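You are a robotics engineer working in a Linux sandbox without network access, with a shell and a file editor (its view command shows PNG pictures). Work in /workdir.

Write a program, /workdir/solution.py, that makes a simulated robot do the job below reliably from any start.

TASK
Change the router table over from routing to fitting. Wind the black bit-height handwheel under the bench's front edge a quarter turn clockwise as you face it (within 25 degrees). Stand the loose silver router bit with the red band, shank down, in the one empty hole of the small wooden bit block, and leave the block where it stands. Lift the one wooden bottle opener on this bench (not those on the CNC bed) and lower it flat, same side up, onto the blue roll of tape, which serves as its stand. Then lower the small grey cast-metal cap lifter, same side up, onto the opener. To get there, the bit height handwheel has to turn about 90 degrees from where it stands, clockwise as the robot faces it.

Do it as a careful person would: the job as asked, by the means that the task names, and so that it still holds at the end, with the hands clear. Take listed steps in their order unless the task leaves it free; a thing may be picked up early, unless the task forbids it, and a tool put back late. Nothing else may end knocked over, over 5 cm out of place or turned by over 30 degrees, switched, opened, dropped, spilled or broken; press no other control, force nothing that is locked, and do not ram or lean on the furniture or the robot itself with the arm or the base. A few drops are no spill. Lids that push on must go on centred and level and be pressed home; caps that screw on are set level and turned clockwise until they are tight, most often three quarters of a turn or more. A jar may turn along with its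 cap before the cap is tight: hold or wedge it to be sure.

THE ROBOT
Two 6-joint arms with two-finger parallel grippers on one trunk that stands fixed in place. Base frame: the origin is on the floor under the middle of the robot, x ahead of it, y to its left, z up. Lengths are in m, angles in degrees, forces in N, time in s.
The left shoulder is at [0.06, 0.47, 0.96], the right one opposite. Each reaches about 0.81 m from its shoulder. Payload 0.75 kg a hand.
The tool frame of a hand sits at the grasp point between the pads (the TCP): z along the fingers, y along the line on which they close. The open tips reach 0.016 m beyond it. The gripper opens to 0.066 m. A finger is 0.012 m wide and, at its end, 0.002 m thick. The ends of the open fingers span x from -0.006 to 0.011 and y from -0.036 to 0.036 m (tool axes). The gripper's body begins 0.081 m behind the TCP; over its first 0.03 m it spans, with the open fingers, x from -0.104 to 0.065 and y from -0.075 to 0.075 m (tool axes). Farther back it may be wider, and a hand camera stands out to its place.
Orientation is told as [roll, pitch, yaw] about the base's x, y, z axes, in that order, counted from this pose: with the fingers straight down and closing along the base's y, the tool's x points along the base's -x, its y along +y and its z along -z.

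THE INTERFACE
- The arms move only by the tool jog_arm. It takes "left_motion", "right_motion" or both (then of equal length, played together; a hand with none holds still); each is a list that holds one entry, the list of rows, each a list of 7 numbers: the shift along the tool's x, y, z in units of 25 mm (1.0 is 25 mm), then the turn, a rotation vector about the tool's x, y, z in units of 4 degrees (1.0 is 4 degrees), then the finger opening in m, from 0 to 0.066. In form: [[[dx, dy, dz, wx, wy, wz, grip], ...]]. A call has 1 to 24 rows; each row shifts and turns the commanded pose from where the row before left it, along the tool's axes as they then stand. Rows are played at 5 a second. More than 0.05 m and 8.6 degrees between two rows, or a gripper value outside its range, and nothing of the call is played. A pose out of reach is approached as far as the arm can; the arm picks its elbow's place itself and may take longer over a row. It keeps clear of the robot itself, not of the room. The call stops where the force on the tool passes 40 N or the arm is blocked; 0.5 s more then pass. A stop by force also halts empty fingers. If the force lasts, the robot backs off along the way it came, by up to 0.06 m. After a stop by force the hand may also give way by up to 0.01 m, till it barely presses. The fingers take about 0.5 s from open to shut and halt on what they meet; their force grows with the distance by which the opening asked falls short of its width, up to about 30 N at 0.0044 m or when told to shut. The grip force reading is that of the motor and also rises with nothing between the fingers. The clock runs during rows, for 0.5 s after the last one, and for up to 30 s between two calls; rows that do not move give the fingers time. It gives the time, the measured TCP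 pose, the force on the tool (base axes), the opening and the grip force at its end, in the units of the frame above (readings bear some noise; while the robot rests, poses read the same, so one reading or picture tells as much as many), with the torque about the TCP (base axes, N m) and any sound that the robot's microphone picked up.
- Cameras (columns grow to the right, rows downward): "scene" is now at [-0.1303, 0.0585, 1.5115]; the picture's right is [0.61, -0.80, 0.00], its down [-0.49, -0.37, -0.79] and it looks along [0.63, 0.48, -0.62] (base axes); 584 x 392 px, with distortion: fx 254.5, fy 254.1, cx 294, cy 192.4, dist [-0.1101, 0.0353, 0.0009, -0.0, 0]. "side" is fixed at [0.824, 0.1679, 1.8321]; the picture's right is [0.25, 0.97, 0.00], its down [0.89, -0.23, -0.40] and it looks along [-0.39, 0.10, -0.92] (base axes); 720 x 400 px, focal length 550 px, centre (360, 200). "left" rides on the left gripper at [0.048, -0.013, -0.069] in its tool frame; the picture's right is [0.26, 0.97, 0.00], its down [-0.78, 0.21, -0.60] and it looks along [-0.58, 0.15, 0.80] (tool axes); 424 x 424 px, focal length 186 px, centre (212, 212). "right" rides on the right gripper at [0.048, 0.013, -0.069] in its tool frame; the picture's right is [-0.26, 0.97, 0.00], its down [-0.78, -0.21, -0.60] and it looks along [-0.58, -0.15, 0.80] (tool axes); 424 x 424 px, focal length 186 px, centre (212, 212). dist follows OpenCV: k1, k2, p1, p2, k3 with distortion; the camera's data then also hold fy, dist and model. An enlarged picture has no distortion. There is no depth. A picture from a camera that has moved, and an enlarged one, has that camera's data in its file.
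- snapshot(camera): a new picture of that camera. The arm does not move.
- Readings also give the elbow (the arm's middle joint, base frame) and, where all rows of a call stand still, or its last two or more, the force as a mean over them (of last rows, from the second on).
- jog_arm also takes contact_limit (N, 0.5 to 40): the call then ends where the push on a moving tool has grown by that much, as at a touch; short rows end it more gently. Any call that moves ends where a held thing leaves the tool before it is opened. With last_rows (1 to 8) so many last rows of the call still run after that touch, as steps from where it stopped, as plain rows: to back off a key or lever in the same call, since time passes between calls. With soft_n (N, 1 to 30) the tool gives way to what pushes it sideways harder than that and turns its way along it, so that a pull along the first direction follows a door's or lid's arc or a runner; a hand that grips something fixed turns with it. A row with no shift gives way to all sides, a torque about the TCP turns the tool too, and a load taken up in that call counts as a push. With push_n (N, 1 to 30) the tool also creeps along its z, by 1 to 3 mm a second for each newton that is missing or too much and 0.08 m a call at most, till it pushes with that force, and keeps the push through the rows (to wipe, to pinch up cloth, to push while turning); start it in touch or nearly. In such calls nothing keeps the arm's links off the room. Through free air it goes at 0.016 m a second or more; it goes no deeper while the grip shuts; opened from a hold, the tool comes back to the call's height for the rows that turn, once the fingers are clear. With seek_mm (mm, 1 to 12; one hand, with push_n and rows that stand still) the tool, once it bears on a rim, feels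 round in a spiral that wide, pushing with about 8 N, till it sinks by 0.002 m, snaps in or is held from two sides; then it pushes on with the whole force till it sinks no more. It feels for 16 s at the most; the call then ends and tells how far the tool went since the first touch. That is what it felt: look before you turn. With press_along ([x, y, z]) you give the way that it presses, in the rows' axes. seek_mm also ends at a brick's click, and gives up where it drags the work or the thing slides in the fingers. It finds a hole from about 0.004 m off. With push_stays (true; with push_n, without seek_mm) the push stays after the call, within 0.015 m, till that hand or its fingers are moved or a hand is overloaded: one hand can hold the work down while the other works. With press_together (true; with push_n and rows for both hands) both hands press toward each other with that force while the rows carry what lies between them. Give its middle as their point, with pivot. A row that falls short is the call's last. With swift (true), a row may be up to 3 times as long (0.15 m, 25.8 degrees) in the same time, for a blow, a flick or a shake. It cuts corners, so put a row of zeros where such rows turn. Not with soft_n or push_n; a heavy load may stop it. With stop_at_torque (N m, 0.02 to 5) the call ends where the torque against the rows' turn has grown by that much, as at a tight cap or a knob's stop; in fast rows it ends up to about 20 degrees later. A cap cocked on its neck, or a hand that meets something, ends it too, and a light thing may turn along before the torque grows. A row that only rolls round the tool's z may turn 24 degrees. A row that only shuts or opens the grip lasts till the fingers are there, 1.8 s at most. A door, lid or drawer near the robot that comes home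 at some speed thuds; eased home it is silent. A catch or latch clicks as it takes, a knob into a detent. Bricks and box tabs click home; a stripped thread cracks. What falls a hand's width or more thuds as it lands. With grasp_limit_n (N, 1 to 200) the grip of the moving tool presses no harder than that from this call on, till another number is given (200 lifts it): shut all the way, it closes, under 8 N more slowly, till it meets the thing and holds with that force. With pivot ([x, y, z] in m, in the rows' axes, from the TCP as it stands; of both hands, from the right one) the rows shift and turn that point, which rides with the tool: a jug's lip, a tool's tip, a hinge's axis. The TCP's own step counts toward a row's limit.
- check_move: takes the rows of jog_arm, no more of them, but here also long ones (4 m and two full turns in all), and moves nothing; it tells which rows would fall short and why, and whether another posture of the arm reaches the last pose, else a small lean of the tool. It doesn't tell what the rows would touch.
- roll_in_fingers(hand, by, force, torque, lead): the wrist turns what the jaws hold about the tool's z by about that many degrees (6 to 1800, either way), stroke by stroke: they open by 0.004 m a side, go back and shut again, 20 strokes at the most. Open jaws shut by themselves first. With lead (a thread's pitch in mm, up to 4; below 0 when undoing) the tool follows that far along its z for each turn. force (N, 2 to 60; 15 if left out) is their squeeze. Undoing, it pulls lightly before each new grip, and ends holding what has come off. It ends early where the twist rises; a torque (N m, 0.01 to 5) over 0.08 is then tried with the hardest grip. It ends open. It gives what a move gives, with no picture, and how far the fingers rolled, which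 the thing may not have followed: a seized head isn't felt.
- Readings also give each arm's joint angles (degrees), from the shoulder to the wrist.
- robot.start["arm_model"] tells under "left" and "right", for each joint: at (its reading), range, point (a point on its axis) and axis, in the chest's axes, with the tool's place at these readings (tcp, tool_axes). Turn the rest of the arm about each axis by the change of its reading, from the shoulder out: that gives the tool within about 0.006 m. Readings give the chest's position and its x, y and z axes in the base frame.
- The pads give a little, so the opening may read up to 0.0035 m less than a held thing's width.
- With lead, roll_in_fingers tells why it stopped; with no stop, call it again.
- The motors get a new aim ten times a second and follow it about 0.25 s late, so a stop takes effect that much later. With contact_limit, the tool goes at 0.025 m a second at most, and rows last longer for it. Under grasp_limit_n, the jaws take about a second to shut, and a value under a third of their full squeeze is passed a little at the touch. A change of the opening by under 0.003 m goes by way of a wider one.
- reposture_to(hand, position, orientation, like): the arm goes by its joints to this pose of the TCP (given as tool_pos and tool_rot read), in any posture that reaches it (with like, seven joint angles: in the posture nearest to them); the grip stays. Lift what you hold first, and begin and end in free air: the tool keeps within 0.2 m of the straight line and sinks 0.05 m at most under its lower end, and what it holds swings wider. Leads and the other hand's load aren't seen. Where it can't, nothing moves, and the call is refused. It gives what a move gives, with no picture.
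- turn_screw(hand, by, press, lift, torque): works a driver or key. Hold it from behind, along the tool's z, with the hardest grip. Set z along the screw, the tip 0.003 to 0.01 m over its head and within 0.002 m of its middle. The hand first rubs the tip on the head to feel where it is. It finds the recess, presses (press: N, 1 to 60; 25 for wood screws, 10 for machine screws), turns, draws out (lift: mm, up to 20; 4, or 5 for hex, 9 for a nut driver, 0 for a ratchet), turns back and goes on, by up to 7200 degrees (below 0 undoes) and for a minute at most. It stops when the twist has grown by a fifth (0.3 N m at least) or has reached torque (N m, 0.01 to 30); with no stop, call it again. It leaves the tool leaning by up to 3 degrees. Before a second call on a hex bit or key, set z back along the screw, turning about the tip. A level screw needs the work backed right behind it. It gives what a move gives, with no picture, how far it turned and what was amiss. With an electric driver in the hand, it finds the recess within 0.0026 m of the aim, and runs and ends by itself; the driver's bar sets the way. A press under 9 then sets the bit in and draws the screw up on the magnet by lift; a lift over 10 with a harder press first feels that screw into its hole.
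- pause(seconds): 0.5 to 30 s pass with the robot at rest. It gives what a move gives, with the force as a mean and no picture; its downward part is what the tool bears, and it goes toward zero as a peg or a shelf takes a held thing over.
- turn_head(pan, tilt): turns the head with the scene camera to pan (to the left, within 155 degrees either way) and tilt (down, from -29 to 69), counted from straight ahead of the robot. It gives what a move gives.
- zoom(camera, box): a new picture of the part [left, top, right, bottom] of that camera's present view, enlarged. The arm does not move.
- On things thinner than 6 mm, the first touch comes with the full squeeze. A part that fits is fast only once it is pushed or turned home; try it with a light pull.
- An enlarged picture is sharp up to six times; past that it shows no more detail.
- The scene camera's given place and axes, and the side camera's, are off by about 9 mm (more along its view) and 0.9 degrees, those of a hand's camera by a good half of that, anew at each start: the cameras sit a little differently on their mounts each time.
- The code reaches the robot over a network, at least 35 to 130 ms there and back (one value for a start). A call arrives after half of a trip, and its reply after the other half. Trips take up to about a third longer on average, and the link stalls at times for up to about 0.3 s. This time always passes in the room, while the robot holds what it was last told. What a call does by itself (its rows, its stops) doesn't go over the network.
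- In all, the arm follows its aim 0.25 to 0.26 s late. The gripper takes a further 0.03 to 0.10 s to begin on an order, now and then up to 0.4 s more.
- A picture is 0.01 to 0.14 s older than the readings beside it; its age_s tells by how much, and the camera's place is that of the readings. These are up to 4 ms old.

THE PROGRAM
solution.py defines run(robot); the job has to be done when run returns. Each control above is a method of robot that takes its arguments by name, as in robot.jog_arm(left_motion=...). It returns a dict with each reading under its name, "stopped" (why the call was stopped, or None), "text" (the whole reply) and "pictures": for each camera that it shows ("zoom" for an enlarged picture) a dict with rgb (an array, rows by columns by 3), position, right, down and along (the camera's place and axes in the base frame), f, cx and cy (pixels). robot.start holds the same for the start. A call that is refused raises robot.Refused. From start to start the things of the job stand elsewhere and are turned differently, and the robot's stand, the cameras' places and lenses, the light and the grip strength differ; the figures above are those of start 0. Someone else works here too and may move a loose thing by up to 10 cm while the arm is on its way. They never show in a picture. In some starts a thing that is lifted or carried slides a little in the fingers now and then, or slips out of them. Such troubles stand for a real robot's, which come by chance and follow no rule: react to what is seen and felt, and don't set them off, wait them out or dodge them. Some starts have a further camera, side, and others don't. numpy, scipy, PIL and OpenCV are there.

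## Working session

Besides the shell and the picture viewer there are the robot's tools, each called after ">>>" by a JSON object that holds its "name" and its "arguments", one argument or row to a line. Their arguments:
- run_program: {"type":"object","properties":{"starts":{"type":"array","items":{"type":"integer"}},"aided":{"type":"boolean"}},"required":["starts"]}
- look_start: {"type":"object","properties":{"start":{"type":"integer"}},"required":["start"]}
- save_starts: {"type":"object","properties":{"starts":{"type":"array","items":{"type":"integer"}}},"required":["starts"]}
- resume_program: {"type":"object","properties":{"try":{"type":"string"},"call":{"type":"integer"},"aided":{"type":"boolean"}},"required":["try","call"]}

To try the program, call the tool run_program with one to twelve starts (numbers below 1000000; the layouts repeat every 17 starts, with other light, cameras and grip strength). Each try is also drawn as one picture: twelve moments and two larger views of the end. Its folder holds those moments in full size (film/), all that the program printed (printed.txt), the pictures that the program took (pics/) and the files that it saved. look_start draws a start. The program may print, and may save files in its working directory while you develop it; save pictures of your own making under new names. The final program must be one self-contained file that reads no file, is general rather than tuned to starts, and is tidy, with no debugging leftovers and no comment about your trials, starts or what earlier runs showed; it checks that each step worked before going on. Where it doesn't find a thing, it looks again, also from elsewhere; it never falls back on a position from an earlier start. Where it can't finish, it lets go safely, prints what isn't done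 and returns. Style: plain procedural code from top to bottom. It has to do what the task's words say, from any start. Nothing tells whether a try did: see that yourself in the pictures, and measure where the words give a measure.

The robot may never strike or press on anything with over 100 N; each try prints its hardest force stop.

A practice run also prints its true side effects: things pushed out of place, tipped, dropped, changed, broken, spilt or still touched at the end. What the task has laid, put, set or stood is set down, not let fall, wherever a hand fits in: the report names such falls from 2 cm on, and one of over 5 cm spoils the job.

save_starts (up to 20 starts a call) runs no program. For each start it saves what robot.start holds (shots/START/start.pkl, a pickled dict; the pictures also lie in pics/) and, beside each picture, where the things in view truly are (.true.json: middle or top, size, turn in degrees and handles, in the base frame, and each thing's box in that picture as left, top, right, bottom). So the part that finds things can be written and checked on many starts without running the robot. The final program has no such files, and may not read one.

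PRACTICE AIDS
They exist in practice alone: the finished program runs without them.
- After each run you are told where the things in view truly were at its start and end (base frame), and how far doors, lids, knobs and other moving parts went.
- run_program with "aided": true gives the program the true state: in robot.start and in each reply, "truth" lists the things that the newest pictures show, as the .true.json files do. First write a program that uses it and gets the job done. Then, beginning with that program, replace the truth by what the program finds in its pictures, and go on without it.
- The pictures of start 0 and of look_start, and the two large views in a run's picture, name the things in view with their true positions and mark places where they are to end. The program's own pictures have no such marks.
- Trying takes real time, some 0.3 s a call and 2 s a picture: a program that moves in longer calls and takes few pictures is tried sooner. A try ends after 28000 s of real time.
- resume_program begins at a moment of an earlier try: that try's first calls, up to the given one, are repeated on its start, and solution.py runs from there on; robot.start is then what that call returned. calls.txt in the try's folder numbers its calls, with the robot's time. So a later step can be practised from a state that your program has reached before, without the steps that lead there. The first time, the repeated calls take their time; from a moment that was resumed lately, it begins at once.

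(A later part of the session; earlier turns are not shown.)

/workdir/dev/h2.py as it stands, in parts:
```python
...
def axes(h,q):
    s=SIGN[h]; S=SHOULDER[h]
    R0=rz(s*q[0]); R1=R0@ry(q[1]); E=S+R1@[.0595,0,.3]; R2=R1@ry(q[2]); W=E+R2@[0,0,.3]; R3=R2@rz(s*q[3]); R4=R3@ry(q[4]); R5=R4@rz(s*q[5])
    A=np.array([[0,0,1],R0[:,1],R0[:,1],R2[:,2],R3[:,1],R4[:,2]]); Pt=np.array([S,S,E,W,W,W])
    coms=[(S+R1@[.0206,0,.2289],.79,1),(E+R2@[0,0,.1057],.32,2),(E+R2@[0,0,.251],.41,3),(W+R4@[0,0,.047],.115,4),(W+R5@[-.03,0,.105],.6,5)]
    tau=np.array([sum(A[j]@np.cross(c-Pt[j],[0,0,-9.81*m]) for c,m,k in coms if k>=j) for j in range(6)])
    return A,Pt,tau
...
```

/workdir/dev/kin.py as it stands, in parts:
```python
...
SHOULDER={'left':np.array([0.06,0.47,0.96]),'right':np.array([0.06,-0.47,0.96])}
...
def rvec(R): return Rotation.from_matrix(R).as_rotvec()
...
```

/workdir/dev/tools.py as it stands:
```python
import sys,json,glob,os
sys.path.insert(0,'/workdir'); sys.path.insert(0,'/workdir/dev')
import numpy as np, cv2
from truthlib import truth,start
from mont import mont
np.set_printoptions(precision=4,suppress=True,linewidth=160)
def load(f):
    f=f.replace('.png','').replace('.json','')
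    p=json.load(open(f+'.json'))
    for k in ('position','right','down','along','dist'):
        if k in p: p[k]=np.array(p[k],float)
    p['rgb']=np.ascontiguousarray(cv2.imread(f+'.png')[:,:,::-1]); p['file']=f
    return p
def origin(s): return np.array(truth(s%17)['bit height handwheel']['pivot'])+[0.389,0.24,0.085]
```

View /workdir/v/a.png

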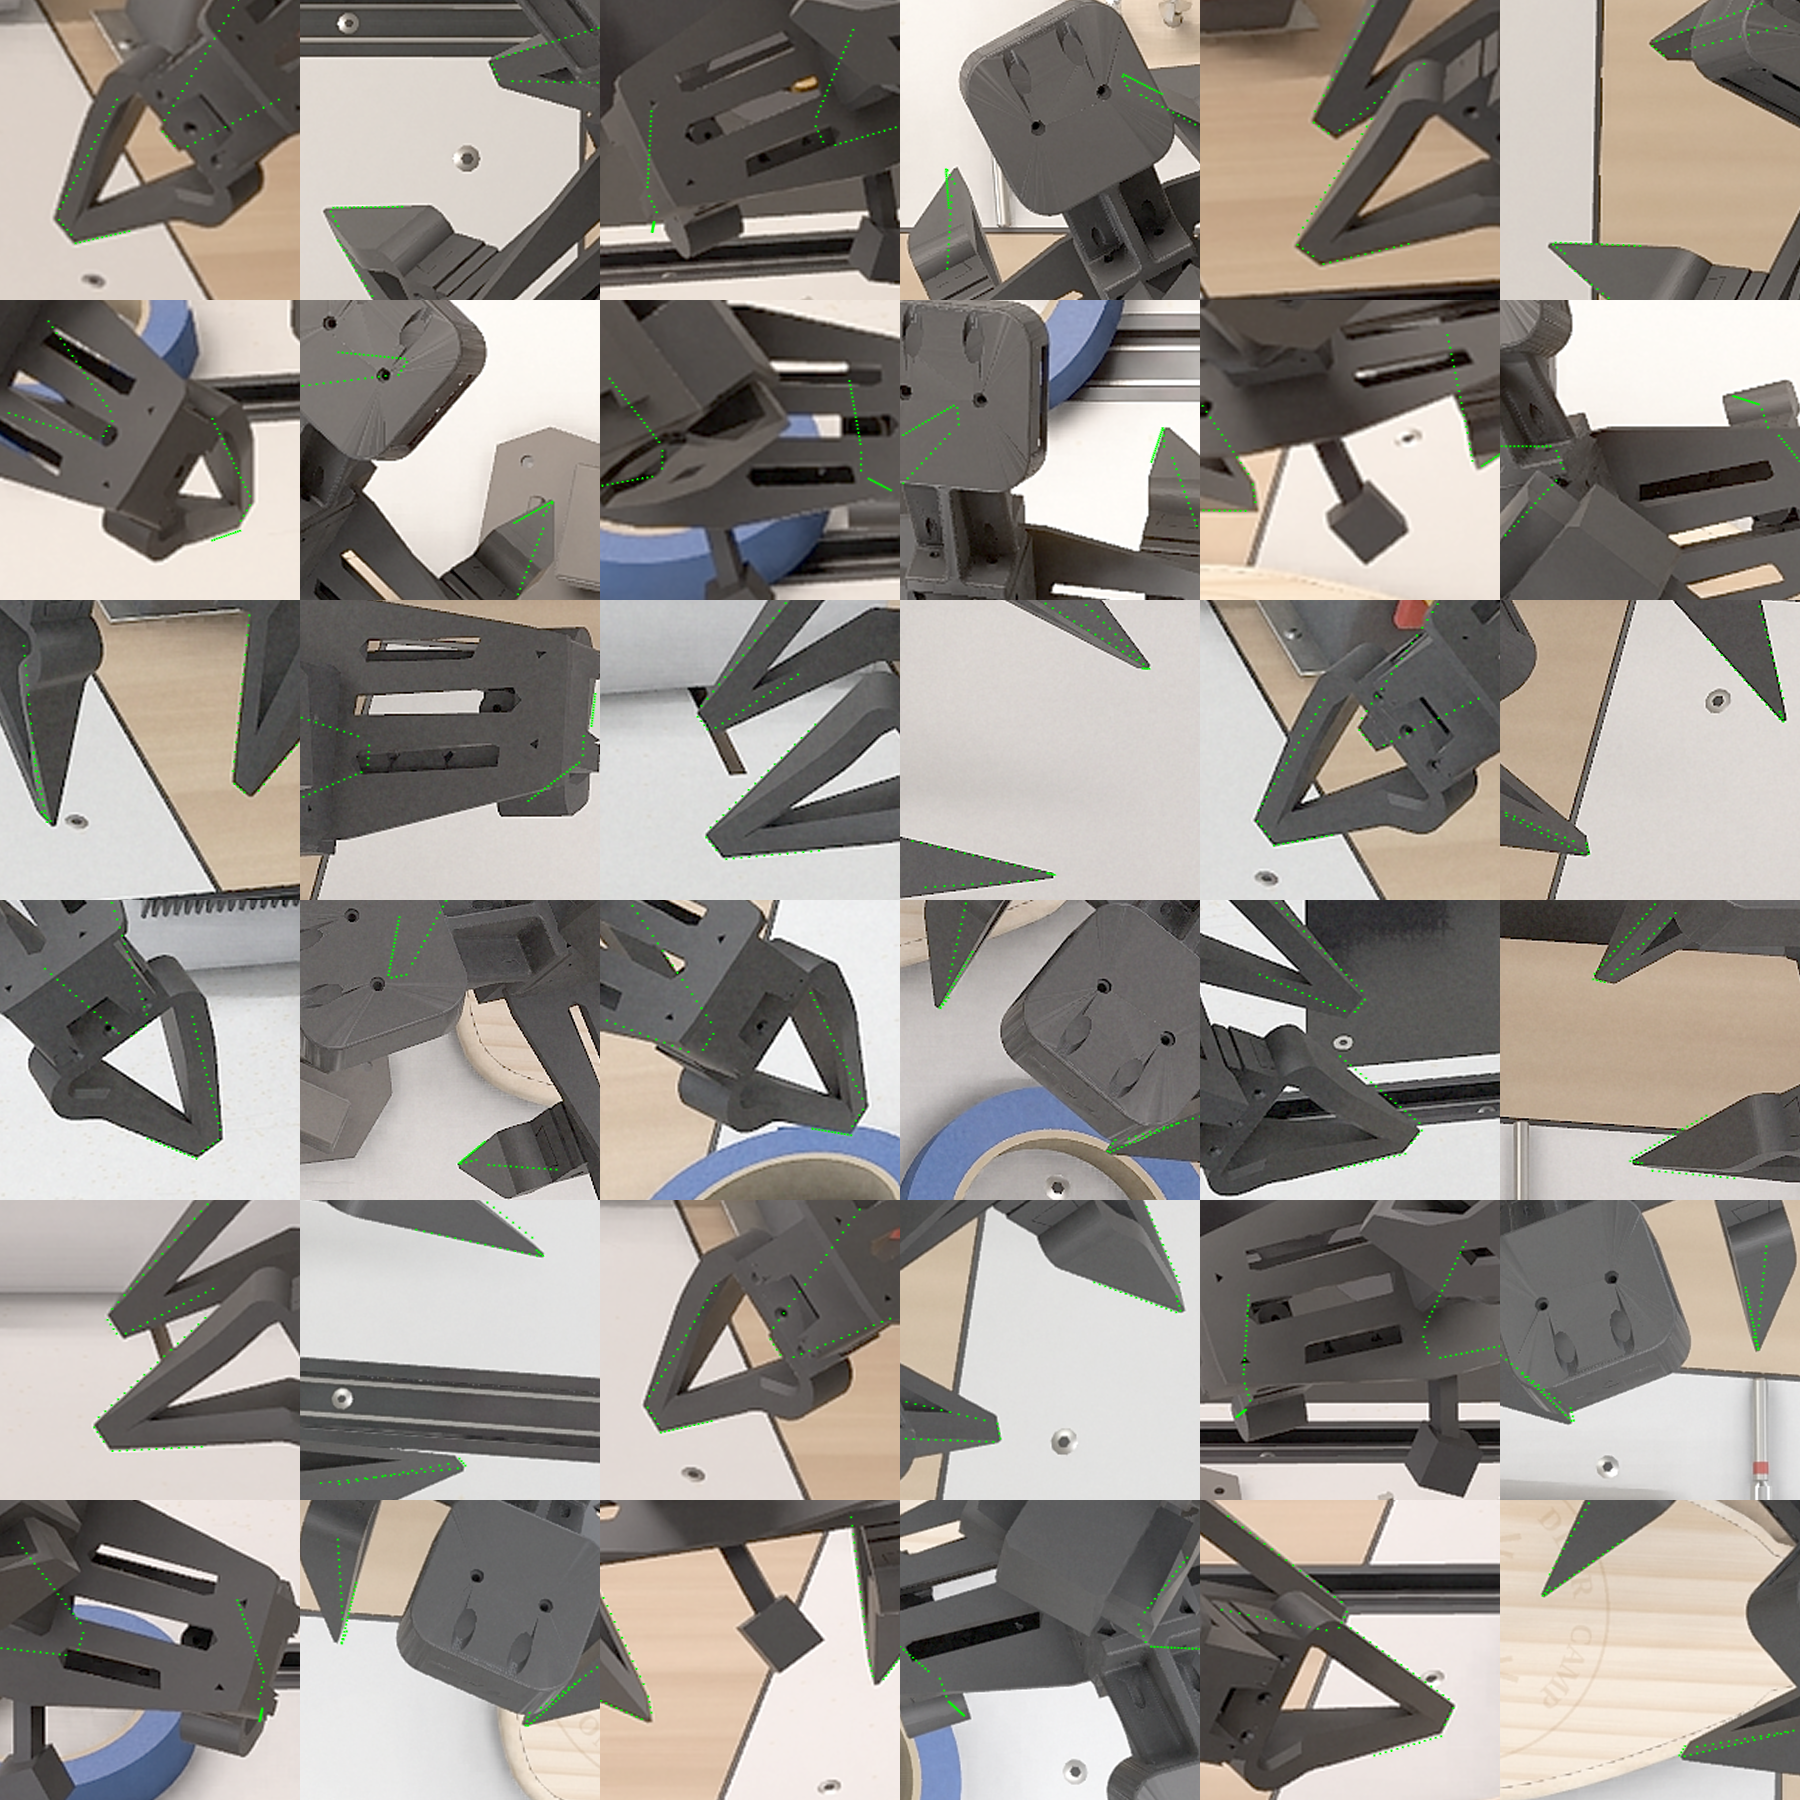

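```bash
cd /workdir; cat > dev/h6.py <<'E'
from h2 import *
D=pickle.load(open('dev/hand2.pkl','rb'))
for (s,h),L in D.items():
    L=[e for e in L if e['qual']>.6]
    E=np.array([np.r_[(e['Tp']-e['Rp'])*1e3,np.degrees(rvec(e['TR']@e['RR'].T))] for e in L]); print(s,h,'err',np.round(np.median(E,0),1),np.round(E.std(0),1))
    for mode in ('J','JM','Jt','JtM','JT','JTM','JtMg','JTMg','Jtg','JP','JPM','JPt','JPtM'):
        X=[];Y=[];W=[]
        for e in L:
            A,Pt,tau=axes(h,e['q']); q=np.radians(e['q'])
            J=np.array([np.r_[np.cross(A[j],e['Rp']-Pt[j]),A[j]] for j in range(6)]).T
            Z=np.zeros((3,3)); cols=[J]
            if 't' in mode: cols.append(np.eye(6)[:,:3])
            if 'T' in mode: cols.append(np.block([[np.eye(3),np.cross(np.eye(3),e['Rp']-SHOULDER[h]).T],[Z,np.eye(3)]]))
            if 'P' in mode: cols.append(np.eye(6)[:,3:])
            if 'M' in mode: cols.append(np.block([[e['R'],Z],[Z,e['R']]])[:,:5])
            if 'g' in mode: cols.append((J*tau)[:,1:5])
            G=np.eye(6); G[:3,3:]=np.cross(np.eye(3),e['Tp']-e['tp']).T
            X.append(np.hstack(cols)); Y.append(np.r_[e['Tp']-e['Rp'],rvec(e['TR']@e['RR'].T)]); W.append(np.linalg.inv(np.linalg.cholesky(G@e['C']@G.T+np.diag([.0002]*3+[.0005]*3)**2)))
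        X,Y,W=map(np.array,(X,Y,W)); XX=(W@X).reshape(-1,X.shape[2]); YY=(W@Y[...,None]).ravel(); w=np.ones(len(YY))
        for it in range(8):
            x=np.linalg.solve(XX.T@(XX*w[:,None])+np.eye(XX.shape[1])/.05**2,XX.T@(YY*w)); w=1/(1+((YY-XX@x)/3)**2)
        r=Y-X@x
        print('   ',mode.ljust(5),'%.2f'%np.median(abs(YY-XX@x)),np.round(np.median(abs(r[:,:3]),0)*1.5e3,1),np.round(np.degrees(np.median(abs(r[:,3:]),0)*1.5),2),np.round(x*1e3,1) if mode in('Jt','Jtg','JTM') else '')
E
python3 dev/h6.py
```

```text
2 right err [-1.1  0.8  0.5 -0.5 -0.8  1.3] [0.7 1.3 0.7 0.3 0.3 0.2]
    J     1.74 [0.9 1.1 0.6] [0.16 0.16 0.05] 
    JM    1.28 [0.4 0.5 0.9] [0.12 0.16 0.05] 
    Jt    1.21 [0.4 0.7 1. ] [0.16 0.18 0.05] [  2.4   2.8  -4.4  -3.8  -7.1 -22.1  -3.4  -0.3  -0.2]
    JtM   0.94 [0.4 0.7 0.7] [0.12 0.15 0.07] 
    JT    0.96 [0.4 0.6 0.8] [0.1  0.12 0.06] 
    JTM   0.70 [0.4 0.7 0.5] [0.09 0.1  0.06] [  0.9  -2.   -4.5  -4.4  -7.  -22.6  -3.    0.6   0.2   0.    4.8   0.9   0.7  -0.3  -0.1  -0.3   1.5]
    JtMg  0.95 [0.4 0.7 0.7] [0.12 0.16 0.06] 
    JTMg  0.71 [0.4 0.7 0.5] [0.09 0.1  0.07] 
    Jtg   0.94 [0.4 0.8 0.7] [0.11 0.21 0.06] [  1.9   4.8  -7.3  -3.1  -7.  -22.5  -3.3  -0.    0.2  -0.3   0.9   5.2  -0.8]
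    JP    1.79 [1.  1.1 0.6] [0.17 0.12 0.06] 
    JPM   1.18 [0.5 0.6 1.1] [0.11 0.14 0.07] 
    JPt   1.04 [0.4 0.8 1. ] [0.08 0.13 0.06] 
    JPtM  0.76 [0.3 0.9 0.7] [0.09 0.13 0.08] 
2 left err [-0.3  1.1  0.5  0.3 -0.7 -2.3] [1.4 1.8 2.2 0.9 1.1 0.6]
    J     1.11 [0.5 1.2 1.1] [0.08 0.29 0.09] 
    JM    0.90 [0.9 0.9 0.6] [0.07 0.25 0.09] 
    Jt    0.97 [0.5 0.8 1.1] [0.06 0.24 0.07] [  5.1   0.5  -1.3 -24.6  -9.2  65.2  -1.7   1.5  -0.1]
    JtM   0.83 [0.6 0.9 0.9] [0.06 0.24 0.09] 
    JT    0.75 [0.4 1.  1. ] [0.05 0.25 0.09] 
    JTM   0.81 [0.5 0.9 0.9] [0.06 0.24 0.1 ] [  3.1   6.1  -2.6 -23.4  -8.9  65.9  -1.7   1.   -0.   -3.7  -3.9   3.1   0.7  -0.2  -0.    0.5   0.6]
    JtMg  0.81 [0.6 0.9 0.9] [0.06 0.22 0.08] 
    JTMg  0.77 [0.5 0.9 0.8] [0.06 0.23 0.1 ] 
    Jtg   0.85 [0.5 0.8 1. ] [0.06 0.23 0.08] [  5.    3.6  -6.3 -24.4  -8.8  65.   -2.    1.7   0.   -0.3   1.   -1.5  -1.4]
    JP    1.03 [0.5 0.7 0.7] [0.04 0.23 0.08] 
    JPM   0.91 [0.6 0.9 0.6] [0.06 0.24 0.09] 
    JPt   0.85 [0.4 0.9 0.9] [0.05 0.25 0.09] 
    JPtM  0.77 [0.5 0.8 0.8] [0.06 0.24 0.1 ] 
3 right err [-0.5 -1.3  0.3  0.3  0.8  0.1] [0.8 2.4 1.5 0.3 0.3 0.3]
    J     1.27 [0.6 1.  0.3] [0.14 0.11 0.07] 
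    JM    0.72 [0.4 0.6 0.2] [0.1  0.08 0.05] 
    Jt    1.02 [0.2 0.5 0.5] [0.11 0.11 0.05] [-2.7  4.6 -7.1 11.  13.4 -5.   0.3 -1.6  0.2]
    JtM   0.67 [0.4 0.6 0.2] [0.1  0.09 0.04] 
    JT    0.64 [0.2 0.5 0.4] [0.11 0.11 0.05] 
    JTM   0.65 [0.3 0.6 0.3] [0.08 0.08 0.05] [-1.9  5.1 -8.6 10.5 13.8 -6.1  0.2 -0.6 -0.4  1.8 -0.4 -1.9  0.6 -0.3 -0.1 -0.7  2.6]
    JtMg  0.67 [0.4 0.6 0.2] [0.07 0.09 0.05] 
    JTMg  0.66 [0.4 0.5 0.3] [0.08 0.09 0.05] 
    Jtg   0.74 [0.2 0.5 0.3] [0.1  0.09 0.05] [-3.6  6.5 -9.4 11.9 14.  -6.   0.2 -1.3  0.4 -0.3  0.5  4.5 -1.1]
    JP    1.05 [0.4 0.9 0.4] [0.1  0.11 0.06] 
    JPM   0.58 [0.5 0.5 0.2] [0.08 0.06 0.03] 
    JPt   0.75 [0.2 0.5 0.5] [0.11 0.1  0.04] 
    JPtM  0.53 [0.3 0.6 0.2] [0.08 0.05 0.04] 
3 left err [-2.2 -2.6  1.9 -0.5 -1.2 -2.4] [1.8 2.3 1.1 0.6 0.7 0.7]
    J     2.59 [1.4 2.4 1.4] [0.22 0.33 0.11] 
    JM    2.17 [1.2 1.3 1. ] [0.11 0.27 0.07] 
    Jt    1.48 [0.7 0.8 0.8] [0.21 0.23 0.07] [ -3.9   2.4  -2.1  -2.1 -32.6  33.2  -6.2   3.5   0.1]
    JtM   0.99 [0.4 0.5 0.6] [0.09 0.21 0.05] 
    JT    0.91 [0.5 0.8 0.8] [0.17 0.16 0.06] 
    JTM   0.69 [0.4 0.5 0.5] [0.07 0.12 0.06] [ -0.8  -5.1  -3.6   0.7 -32.7  35.6  -6.8   2.3   0.1   0.    8.1  -0.8   0.6  -0.4   0.4   0.4   4.5]
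    JtMg  0.94 [0.5 0.5 0.5] [0.08 0.19 0.07] 
    JTMg  0.66 [0.3 0.5 0.6] [0.07 0.12 0.05] 
    Jtg   1.08 [0.8 0.8 0.5] [0.08 0.23 0.08] [ -4.1   2.7   7.6  -1.5 -31.6  32.8  -5.8   3.2   0.3  -0.2  -2.3   9.4  -2.6]
    JP    2.40 [1.3 2.2 1.1] [0.24 0.24 0.04] 
    JPM   1.87 [1.4 1.3 1.1] [0.14 0.26 0.1 ] 
    JPt   0.95 [0.5 0.6 0.7] [0.2  0.18 0.06] 
    JPtM  0.78 [0.4 0.5 0.5] [0.08 0.13 0.06] 
14 right err [ 1.1 -2.5 -0.1  1.1  1.8 -2.3] [0.8 1.5 1.4 0.5 0.5 0.4]
    J     1.95 [1.3 0.8 1.5] [0.16 0.37 0.07] 
    JM    1.32 [0.6 0.8 1.1] [0.09 0.11 0.06] 
    Jt    0.94 [0.3 0.4 0.7] [0.17 0.14 0.05] [-2.9  2.5 -0.7 13.8 17.7 42.8  3.6 -2.2  1.2]
    JtM   0.61 [0.3 0.3 0.4] [0.05 0.1  0.05] 
    JT    0.76 [0.3 0.4 0.5] [0.12 0.12 0.05] 
    JTM   0.52 [0.2 0.4 0.4] [0.06 0.07 0.05] [-2.1 -1.4 -1.5 13.3 17.6 41.7  3.5 -1.1  0.6  0.6  3.  -2.1  0.7 -0.2 -0.  -1.3  3.3]
    JtMg  0.60 [0.3 0.4 0.4] [0.06 0.08 0.05] 
    JTMg  0.50 [0.2 0.4 0.4] [0.06 0.08 0.05] 
    Jtg   0.91 [0.4 0.3 0.4] [0.1  0.12 0.06] [-3.3  2.7 11.6 15.1 17.  42.3  3.9 -1.9  1.3 -0.2 -3.1  7.   2.9]
    JP    1.12 [0.4 0.8 1. ] [0.1  0.15 0.04] 
    JPM   1.02 [0.5 0.8 1. ] [0.06 0.08 0.04] 
    JPt   0.87 [0.3 0.5 0.7] [0.11 0.13 0.05] 
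    JPtM  0.52 [0.3 0.4 0.4] [0.07 0.08 0.04] 
14 left err [ 1.   2.8 -3.6  2.6  1.   1.9] [2.8 3.2 3.2 0.9 1.2 1.1]
    J     3.20 [2.6 1.9 2.9] [0.22 0.64 0.13] 
    JM    2.23 [1.  1.  2.7] [0.12 0.19 0.12] 
    Jt    1.54 [0.6 0.8 0.9] [0.25 0.18 0.11] [-17.3   1.5   6.5  51.8  38.8 -61.2   8.4  -0.4   0.9]
    JtM   1.07 [0.6 0.7 0.8] [0.13 0.13 0.11] 
    JT    1.41 [0.7 1.1 0.8] [0.15 0.18 0.09] 
    JTM   0.98 [0.6 0.6 0.6] [0.1  0.13 0.11] [ -8.1  -6.2   7.3  51.2  38.7 -60.6   9.3  -0.8   0.7   4.3   2.6  -8.1   1.2  -0.5   0.3   1.2   4. ]
    JtMg  1.06 [0.5 0.8 0.7] [0.13 0.11 0.1 ] 
    JTMg  0.83 [0.6 0.7 0.6] [0.12 0.13 0.11] 
    Jtg   1.32 [0.7 1.  0.8] [0.14 0.15 0.1 ] [-15.6   7.9  -6.3  52.3  38.1 -59.7   7.6  -1.1   2.   -0.6   2.9   9.6   2. ]
    JP    2.95 [1.7 2.  2.4] [0.17 0.29 0.11] 
    JPM   2.24 [1.  1.  2.6] [0.14 0.21 0.13] 
    JPt   1.48 [0.5 0.8 0.9] [0.18 0.15 0.11] 
    JPtM  1.04 [0.5 0.7 0.8] [0.13 0.11 0.11] 
```

```bash
cd /workdir; ls; ls dev runs; cat dev/kin.py; cat dev/vis.py
```

```text
dev
mont.py
pics
runs
shots
solution.py
start0
truthlib.py
v
dev:
b1.py
b2.py
e1.py
e2.py
e3.py
e4.py
eye.pkl
f1.py
f2.py
h1.py
h2.py
h3.py
h4.py
h5.py
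h6.py
hand.pkl
hand2.pkl
kin.py
o1.py
t.py
tools.py
vis.py

runs:
002_start1
003_start1
004_start16
004_start2
004_start3
004_start8
005_start2
006_start14
006_start2
006_start3
import numpy as np, cv2, pickle
from scipy.spatial.transform import Rotation
np.set_printoptions(precision=4,suppress=True,linewidth=160)
SIGN={'left':-1,'right':1}
SHOULDER={'left':np.array([0.06,0.47,0.96]),'right':np.array([0.06,-0.47,0.96])}
DOWN=np.diag([-1.,1.,-1.])
LIM=np.array([[-175,175],[-104,70],[2,178],[-175,175],[-105,126],[-175,175]],float)
def rx(a): return rmat([np.radians(a),0,0])
def ry(a): return rmat([0,np.radians(a),0])
def rz(a): return rmat([0,0,np.radians(a)])
def rpy(a): return Rotation.from_euler('xyz',a,degrees=True).as_matrix()@DOWN
def torpy(R): return Rotation.from_matrix(R@DOWN).as_euler('xyz',degrees=True)
def rvec(R): return Rotation.from_matrix(R).as_rotvec()
def rmat(v): return cv2.Rodrigues(np.array(v,float))[0]
def fk(h,q):
    s=SIGN[h]
    R=rz(s*q[0])@ry(q[1]); p=SHOULDER[h]+R@[0.0595,0,0.3]
    R=R@ry(q[2]); p=p+R@[0,0,0.3]
    R=R@rz(s*q[3])@ry(q[4])@rz(s*q[5])
    return p+R@[0,0,0.1997],R
def ik(h,p,R,flip=False):
    s=SIGN[h]; w=p-0.1997*R[:,2]-SHOULDER[h]
    q0=np.arctan2(w[1],w[0]); r=np.hypot(w[0],w[1]); d=np.hypot(r,w[2]); a=np.hypot(.0595,.3); off=np.arctan2(.0595,.3)
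    c=(d*d-a*a-.09)/(2*a*.3)
    if abs(c)>1: return None
    e=np.arccos(c); q1=np.arctan2(r,w[2])-np.arctan2(.3*np.sin(e),a+.3*np.cos(e))-off; q2=e+off
    M=(rz(np.degrees(q0))@ry(np.degrees(q1+q2))).T@R
    f=-1 if flip else 1
    q4=f*np.arccos(np.clip(M[2,2],-1,1)); q3=np.arctan2(f*M[1,2],f*M[0,2]); q5=np.arctan2(f*M[2,1],-f*M[2,0])
    return np.degrees([s*q0,q1,q2,s*q3,q4,s*q5])
def joints(r,h): return np.delete(np.array(r[h+'_joint angles']),2)
def pose(r,h): return np.array(r[h+'_tool_pos']),rpy(r[h+'_tool_rot'])
def rows_between(p0,R0,p1,R1,grip,step=0.03,ang=6):
    w=rvec(R0.T@R1); n=max(1,int(np.ceil(max(np.linalg.norm(p1-p0)/step,np.degrees(np.linalg.norm(w))/ang))))
    out=[];R=R0
    for i in range(n):
        out.append([*map(float,R.T@(p1-p0)/n/0.025),*map(float,np.degrees(w)/n/4),float(grip)]); R=R@rmat(w/n)
    return out
def proj(p,X):
    d=np.array(X)-p['position']; x=d@p['right']/(d@p['along']); y=d@p['down']/(d@p['along'])
    if 'dist' in p:
        k1,k2,p1,p2,k3=p['dist']; r=x*x+y*y; s=1+k1*r+k2*r*r
        x,y=x*s+2*p1*x*y+p2*(r+2*x*x),y*s+p1*(r+2*y*y)+2*p2*x*y
    return np.stack([p['cx']+p['f']*x, p['cy']+p.get('fy',p['f'])*y],-1)
CMD={}
def init(robot):
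    for h in SIGN: CMD[h]=[*pose(robot.start,h),0.066]
def go(robot,h,p1=None,R1=None,grip=None,extra=0,step=0.03,ang=6,**k):
    c=CMD[h]; p1=c[0] if p1 is None else np.array(p1,float); R1=c[1] if R1 is None else R1; grip=c[2] if grip is None else grip
    rows=rows_between(c[0],c[1],p1,R1,grip,step,ang)+[[0,0,0,0,0,0,grip]]*extra
    for i in range(0,len(rows),24):
        r=robot.jog_arm(**{h+'_motion':[rows[i:i+24]]},**k)
        if r['stopped']: print('STOP',r['stopped']); break
    CMD[h]=[p1,R1,grip]
    return r
def zoom_at(robot,cam,p,X,k):
    H,W=p['rgb'].shape[:2]; u,v=proj(p,X)
    u=np.clip(u,W/k/2,W-W/k/2); v=np.clip(v,H/k/2,H-H/k/2)
    return robot.zoom(camera=cam,box=[int(u-W/k/2),int(v-H/k/2),int(u+W/k/2),int(v+H/k/2)])['pictures']['zoom']
def snap(robot,cam): return robot.snapshot(camera=cam)['pictures'][cam]
def park(robot,h): return go(robot,h,[0.27,-0.62*SIGN[h],1.1],rpy([0,0,-20*SIGN[h]]),step=0.04)
def aim(robot,X):
    c=np.array(X)-[-0.12,0,1.5]
    robot.turn_head(pan=float(np.degrees(np.arctan2(c[1],c[0]))),tilt=float(np.degrees(np.arctan2(-c[2],np.hypot(*c[:2])))))
import numpy as np, cv2
from scipy.ndimage import gaussian_filter1d, maximum_filter1d
from kin import rmat,rvec,rz,ry,rx
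DARK,LIGHT,ANY,LINE=0,1,2,3
def as_view(p):
    rgb=p['rgb']
    if 'dist' in p:
        K=np.array([[p['f'],0,p['cx']-.5],[0,p['fy'],p['cy']-.5],[0,0,1]]); N=K.copy(); N[1,1]=p['f']
        rgb=cv2.undistort(rgb,K,np.array(p['dist']),None,N)
    u,_,vt=np.linalg.svd(np.column_stack([p['right'],p['down'],p['along']]))
    return dict(rgb=rgb,img=(rgb.astype(np.float32)/255)**2.2,f=p['f'],c=np.array([p['cx'],p['cy']])-.5,pos=np.array(p['position'],float),R=u@vt)
def project(v,X):
    d=(np.asarray(X)-v['pos'])@v['R']
    return v['c']+v['f']*d[...,:2]/np.maximum(d[...,2:],1e-3)
def nudged(v,x): return {**v,'pos':v['pos']+x[:3],'R':rmat(x[3:6])@v['R']}
def sample(img,uv):
    m=uv.reshape(len(uv),-1,2).astype(np.float32)
    return cv2.remap(img,m,None,cv2.INTER_LINEAR,borderMode=cv2.BORDER_REPLICATE).reshape(uv.shape[:-1]+img.shape[2:])
def inside(v,uv,m=2):
    H,W=v['rgb'].shape[:2]
    ok=(uv[...,0]>m)&(uv[...,0]<W-1-m)&(uv[...,1]>m)&(uv[...,1]<H-1-m)
    if 'hidden' in v: ok&=sample(v['hidden'],uv)==0
    return ok
def segs(corners,step,closed=False):
    P=np.array(corners,float)
    if closed: P=np.vstack([P,P[:1]])
    out=[]
    for a,b in zip(P[:-1],P[1:]):
        L=np.linalg.norm(b-a); n=max(1,int(round(L/step))) if step>0 else -step
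        m=a+(b-a)*((np.arange(n)+.5)/n)[:,None]
        out.append(np.stack([m,m+(b-a)/L*1e-3],1))
    return np.concatenate(out)
def responses(v,uv,kind,reach,width=None):
    t=uv[:,1]-uv[:,0]; t/=np.linalg.norm(t,axis=1,keepdims=True)+1e-12; n=t[:,::-1]*[1,-1]
    pad=6; s=np.arange(-reach-pad,reach+pad+.25,.5)
    g=uv[:,:1]+s[:,None]*n[:,None]
    prof=sum(sample(v['img'],g+k*t[:,None]) for k in (-1.5,0,1.5))/3
    d=gaussian_filter1d(prof,1.6,axis=1,order=1)/(prof.mean((1,2),keepdims=True)+0.01)
    m=d.mean(2)
    R=np.where((kind==DARK)[:,None],-m,np.where((kind==LIGHT)[:,None],m,np.sqrt(m**2+4*d.var(2))))
    if (kind==LINE).any():
        L=np.max([np.sqrt(np.maximum(-np.roll(m,w,1),0)*np.maximum(np.roll(m,-w,1),0)) for w in range(2,10)],0)
        R=np.where((kind==LINE)[:,None],L,R)
    R=np.maximum(R,0)*inside(v,g)
    return n,s[2*pad:-2*pad],R[:,2*pad:-2*pad]
def nearest(s,R,floor,reach):
    pk=(R[:,1:-1]>=R[:,:-2])&(R[:,1:-1]>R[:,2:])&(R[:,1:-1]>floor)&(R[:,:-2]>0)&(R[:,2:]>0)
    sc=pk*np.sqrt(R[:,1:-1])*np.exp(-.5*(s[1:-1]/reach*1.5)**2)
    k=sc.argmax(1)+1; i=np.arange(len(R)); a,b,c=R[i,k-1],R[i,k],R[i,k+1]
    return s[k]+.25*(a-c)/np.minimum(a-2*b+c,-1e-9),sc.max(1)>0
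def fit(views,model,x0,sigma,reaches=(8,5,3,2,2),floor=0.02,noise=1.0,x=None,dbg=None):
    """model(x) -> list of (uv N,2,2 ; kind N)"""
    x0=np.array(x0,float); x=x0.copy() if x is None else np.array(x,float); sigma=np.array(sigma,float)
    for reach in reaches:
        M=model(x); D=[model(x+e*1e-3) for e in np.diag(sigma)]
        J=[];r=[];ok=[];seen=[];F=[]
        for k,(v,(uv,kind)) in enumerate(zip(views,M)):
            n,s,R=responses(v,uv,kind,reach); off,good=nearest(s,R,floor,reach)
            vis=inside(v,uv[:,0])&(kind>=0); good&=vis
            J.append(np.stack([((d[k][0][:,0]-uv[:,0])*n).sum(1)*1e3 for d in D],1)); r.append(off*good); ok.append(good); seen.append(vis); F.append((uv[:,0],uv[:,0]+n*off[:,None],good,vis))
        J,r,ok,seen=map(np.concatenate,(J,r,ok,seen)); J=J*ok[:,None]
        z=np.zeros(len(x))
        for c in (reach/2,reach/3,reach/4,reach/4):
            w=ok/(1+((r-J@z)/c)**2)/noise**2
            H=J.T@(J*w[:,None])+np.eye(len(x))
            z=np.linalg.solve(H,J.T@(w*r)-(x-x0)/sigma)
        x=x+z*sigma
    res=r-J@z
    if dbg is not None: dbg.update(F=F,res=res,ok=ok,seen=seen)
    return x,(ok&(abs(res)<1)).sum()/max(seen.sum(),1),np.linalg.inv(H)*np.outer(sigma,sigma)
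def search(v,model,x0,sigma,reach=40,floor=0.08):
    x0=np.array(x0,float); sigma=np.array(sigma,float)
    (uv,kind),=model(x0); n,s,R=responses(v,uv,kind,reach)
    J=np.stack([((model(x0+e*1e-3)[0][0][:,0]-uv[:,0])*n).sum(1)*1e3 for e in np.diag(sigma)],1)
    use=(R.max(1)>floor/2)&(kind>=0); R=np.minimum(R[use]/floor,1)**2; J=J[use]
    rng=np.random.default_rng(0); Z=rng.normal(size=(4000,len(x0))); px=np.sqrt((J**2).sum(1).mean()) if len(J) else 1
    for blur in (6,4,2.5,1.5,1):
        B=gaussian_filter1d(maximum_filter1d(R,int(2*blur)+1,axis=1),blur,axis=1,mode='constant'); B[:,[0,-1]]=0
        k=np.clip(np.rint((Z@J.T+reach)*2).astype(int),0,len(s)-1)
        sc=B[np.arange(len(J)),k].sum(1)-0.5*(Z**2).sum(1)
        top=Z[np.argsort(-sc)[:60]]
        Z=np.vstack([top,np.repeat(top,30,0)+rng.normal(size=(1800,len(x0)))*min(0.5,blur/px)])
    return x0+top[0]*sigma
def draw(v,F,k=2):
    im=cv2.resize(v['rgb'][:,:,::-1],None,fx=k,fy=k,interpolation=cv2.INTER_CUBIC)
    for a,b,g,s in zip(*F):
        if s: cv2.circle(im,tuple(np.rint(((a+.5)*k-.5)*8).astype(int).tolist()),8,(0,255,0) if g and np.linalg.norm(a-b)<1 else (0,0,255),-1,cv2.LINE_AA,3)
    return im

def circle(c,r,n,a0=0,a1=360):
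    a=np.radians(np.linspace(a0,a1,n,endpoint=False))[:,None]+[0,1e-3/r]
    return np.array(c)+r*np.stack([np.cos(a),np.sin(a),0*a],-1)
def drawres(v,F,k=2,g=20):
    im=cv2.resize(v['rgb'][:,:,::-1],None,fx=k,fy=k,interpolation=cv2.INTER_CUBIC)
    pt=lambda a: tuple(np.rint(((a+.5)*k-.5)*8).astype(int).tolist())
    for a,b,ok,s in zip(*F):
        if ok: cv2.line(im,pt(a),pt(a+(b-a)*g),(0,0,255),1,cv2.LINE_AA,3); cv2.circle(im,pt(a),8,(0,255,0),-1,cv2.LINE_AA,3)
    return im
```

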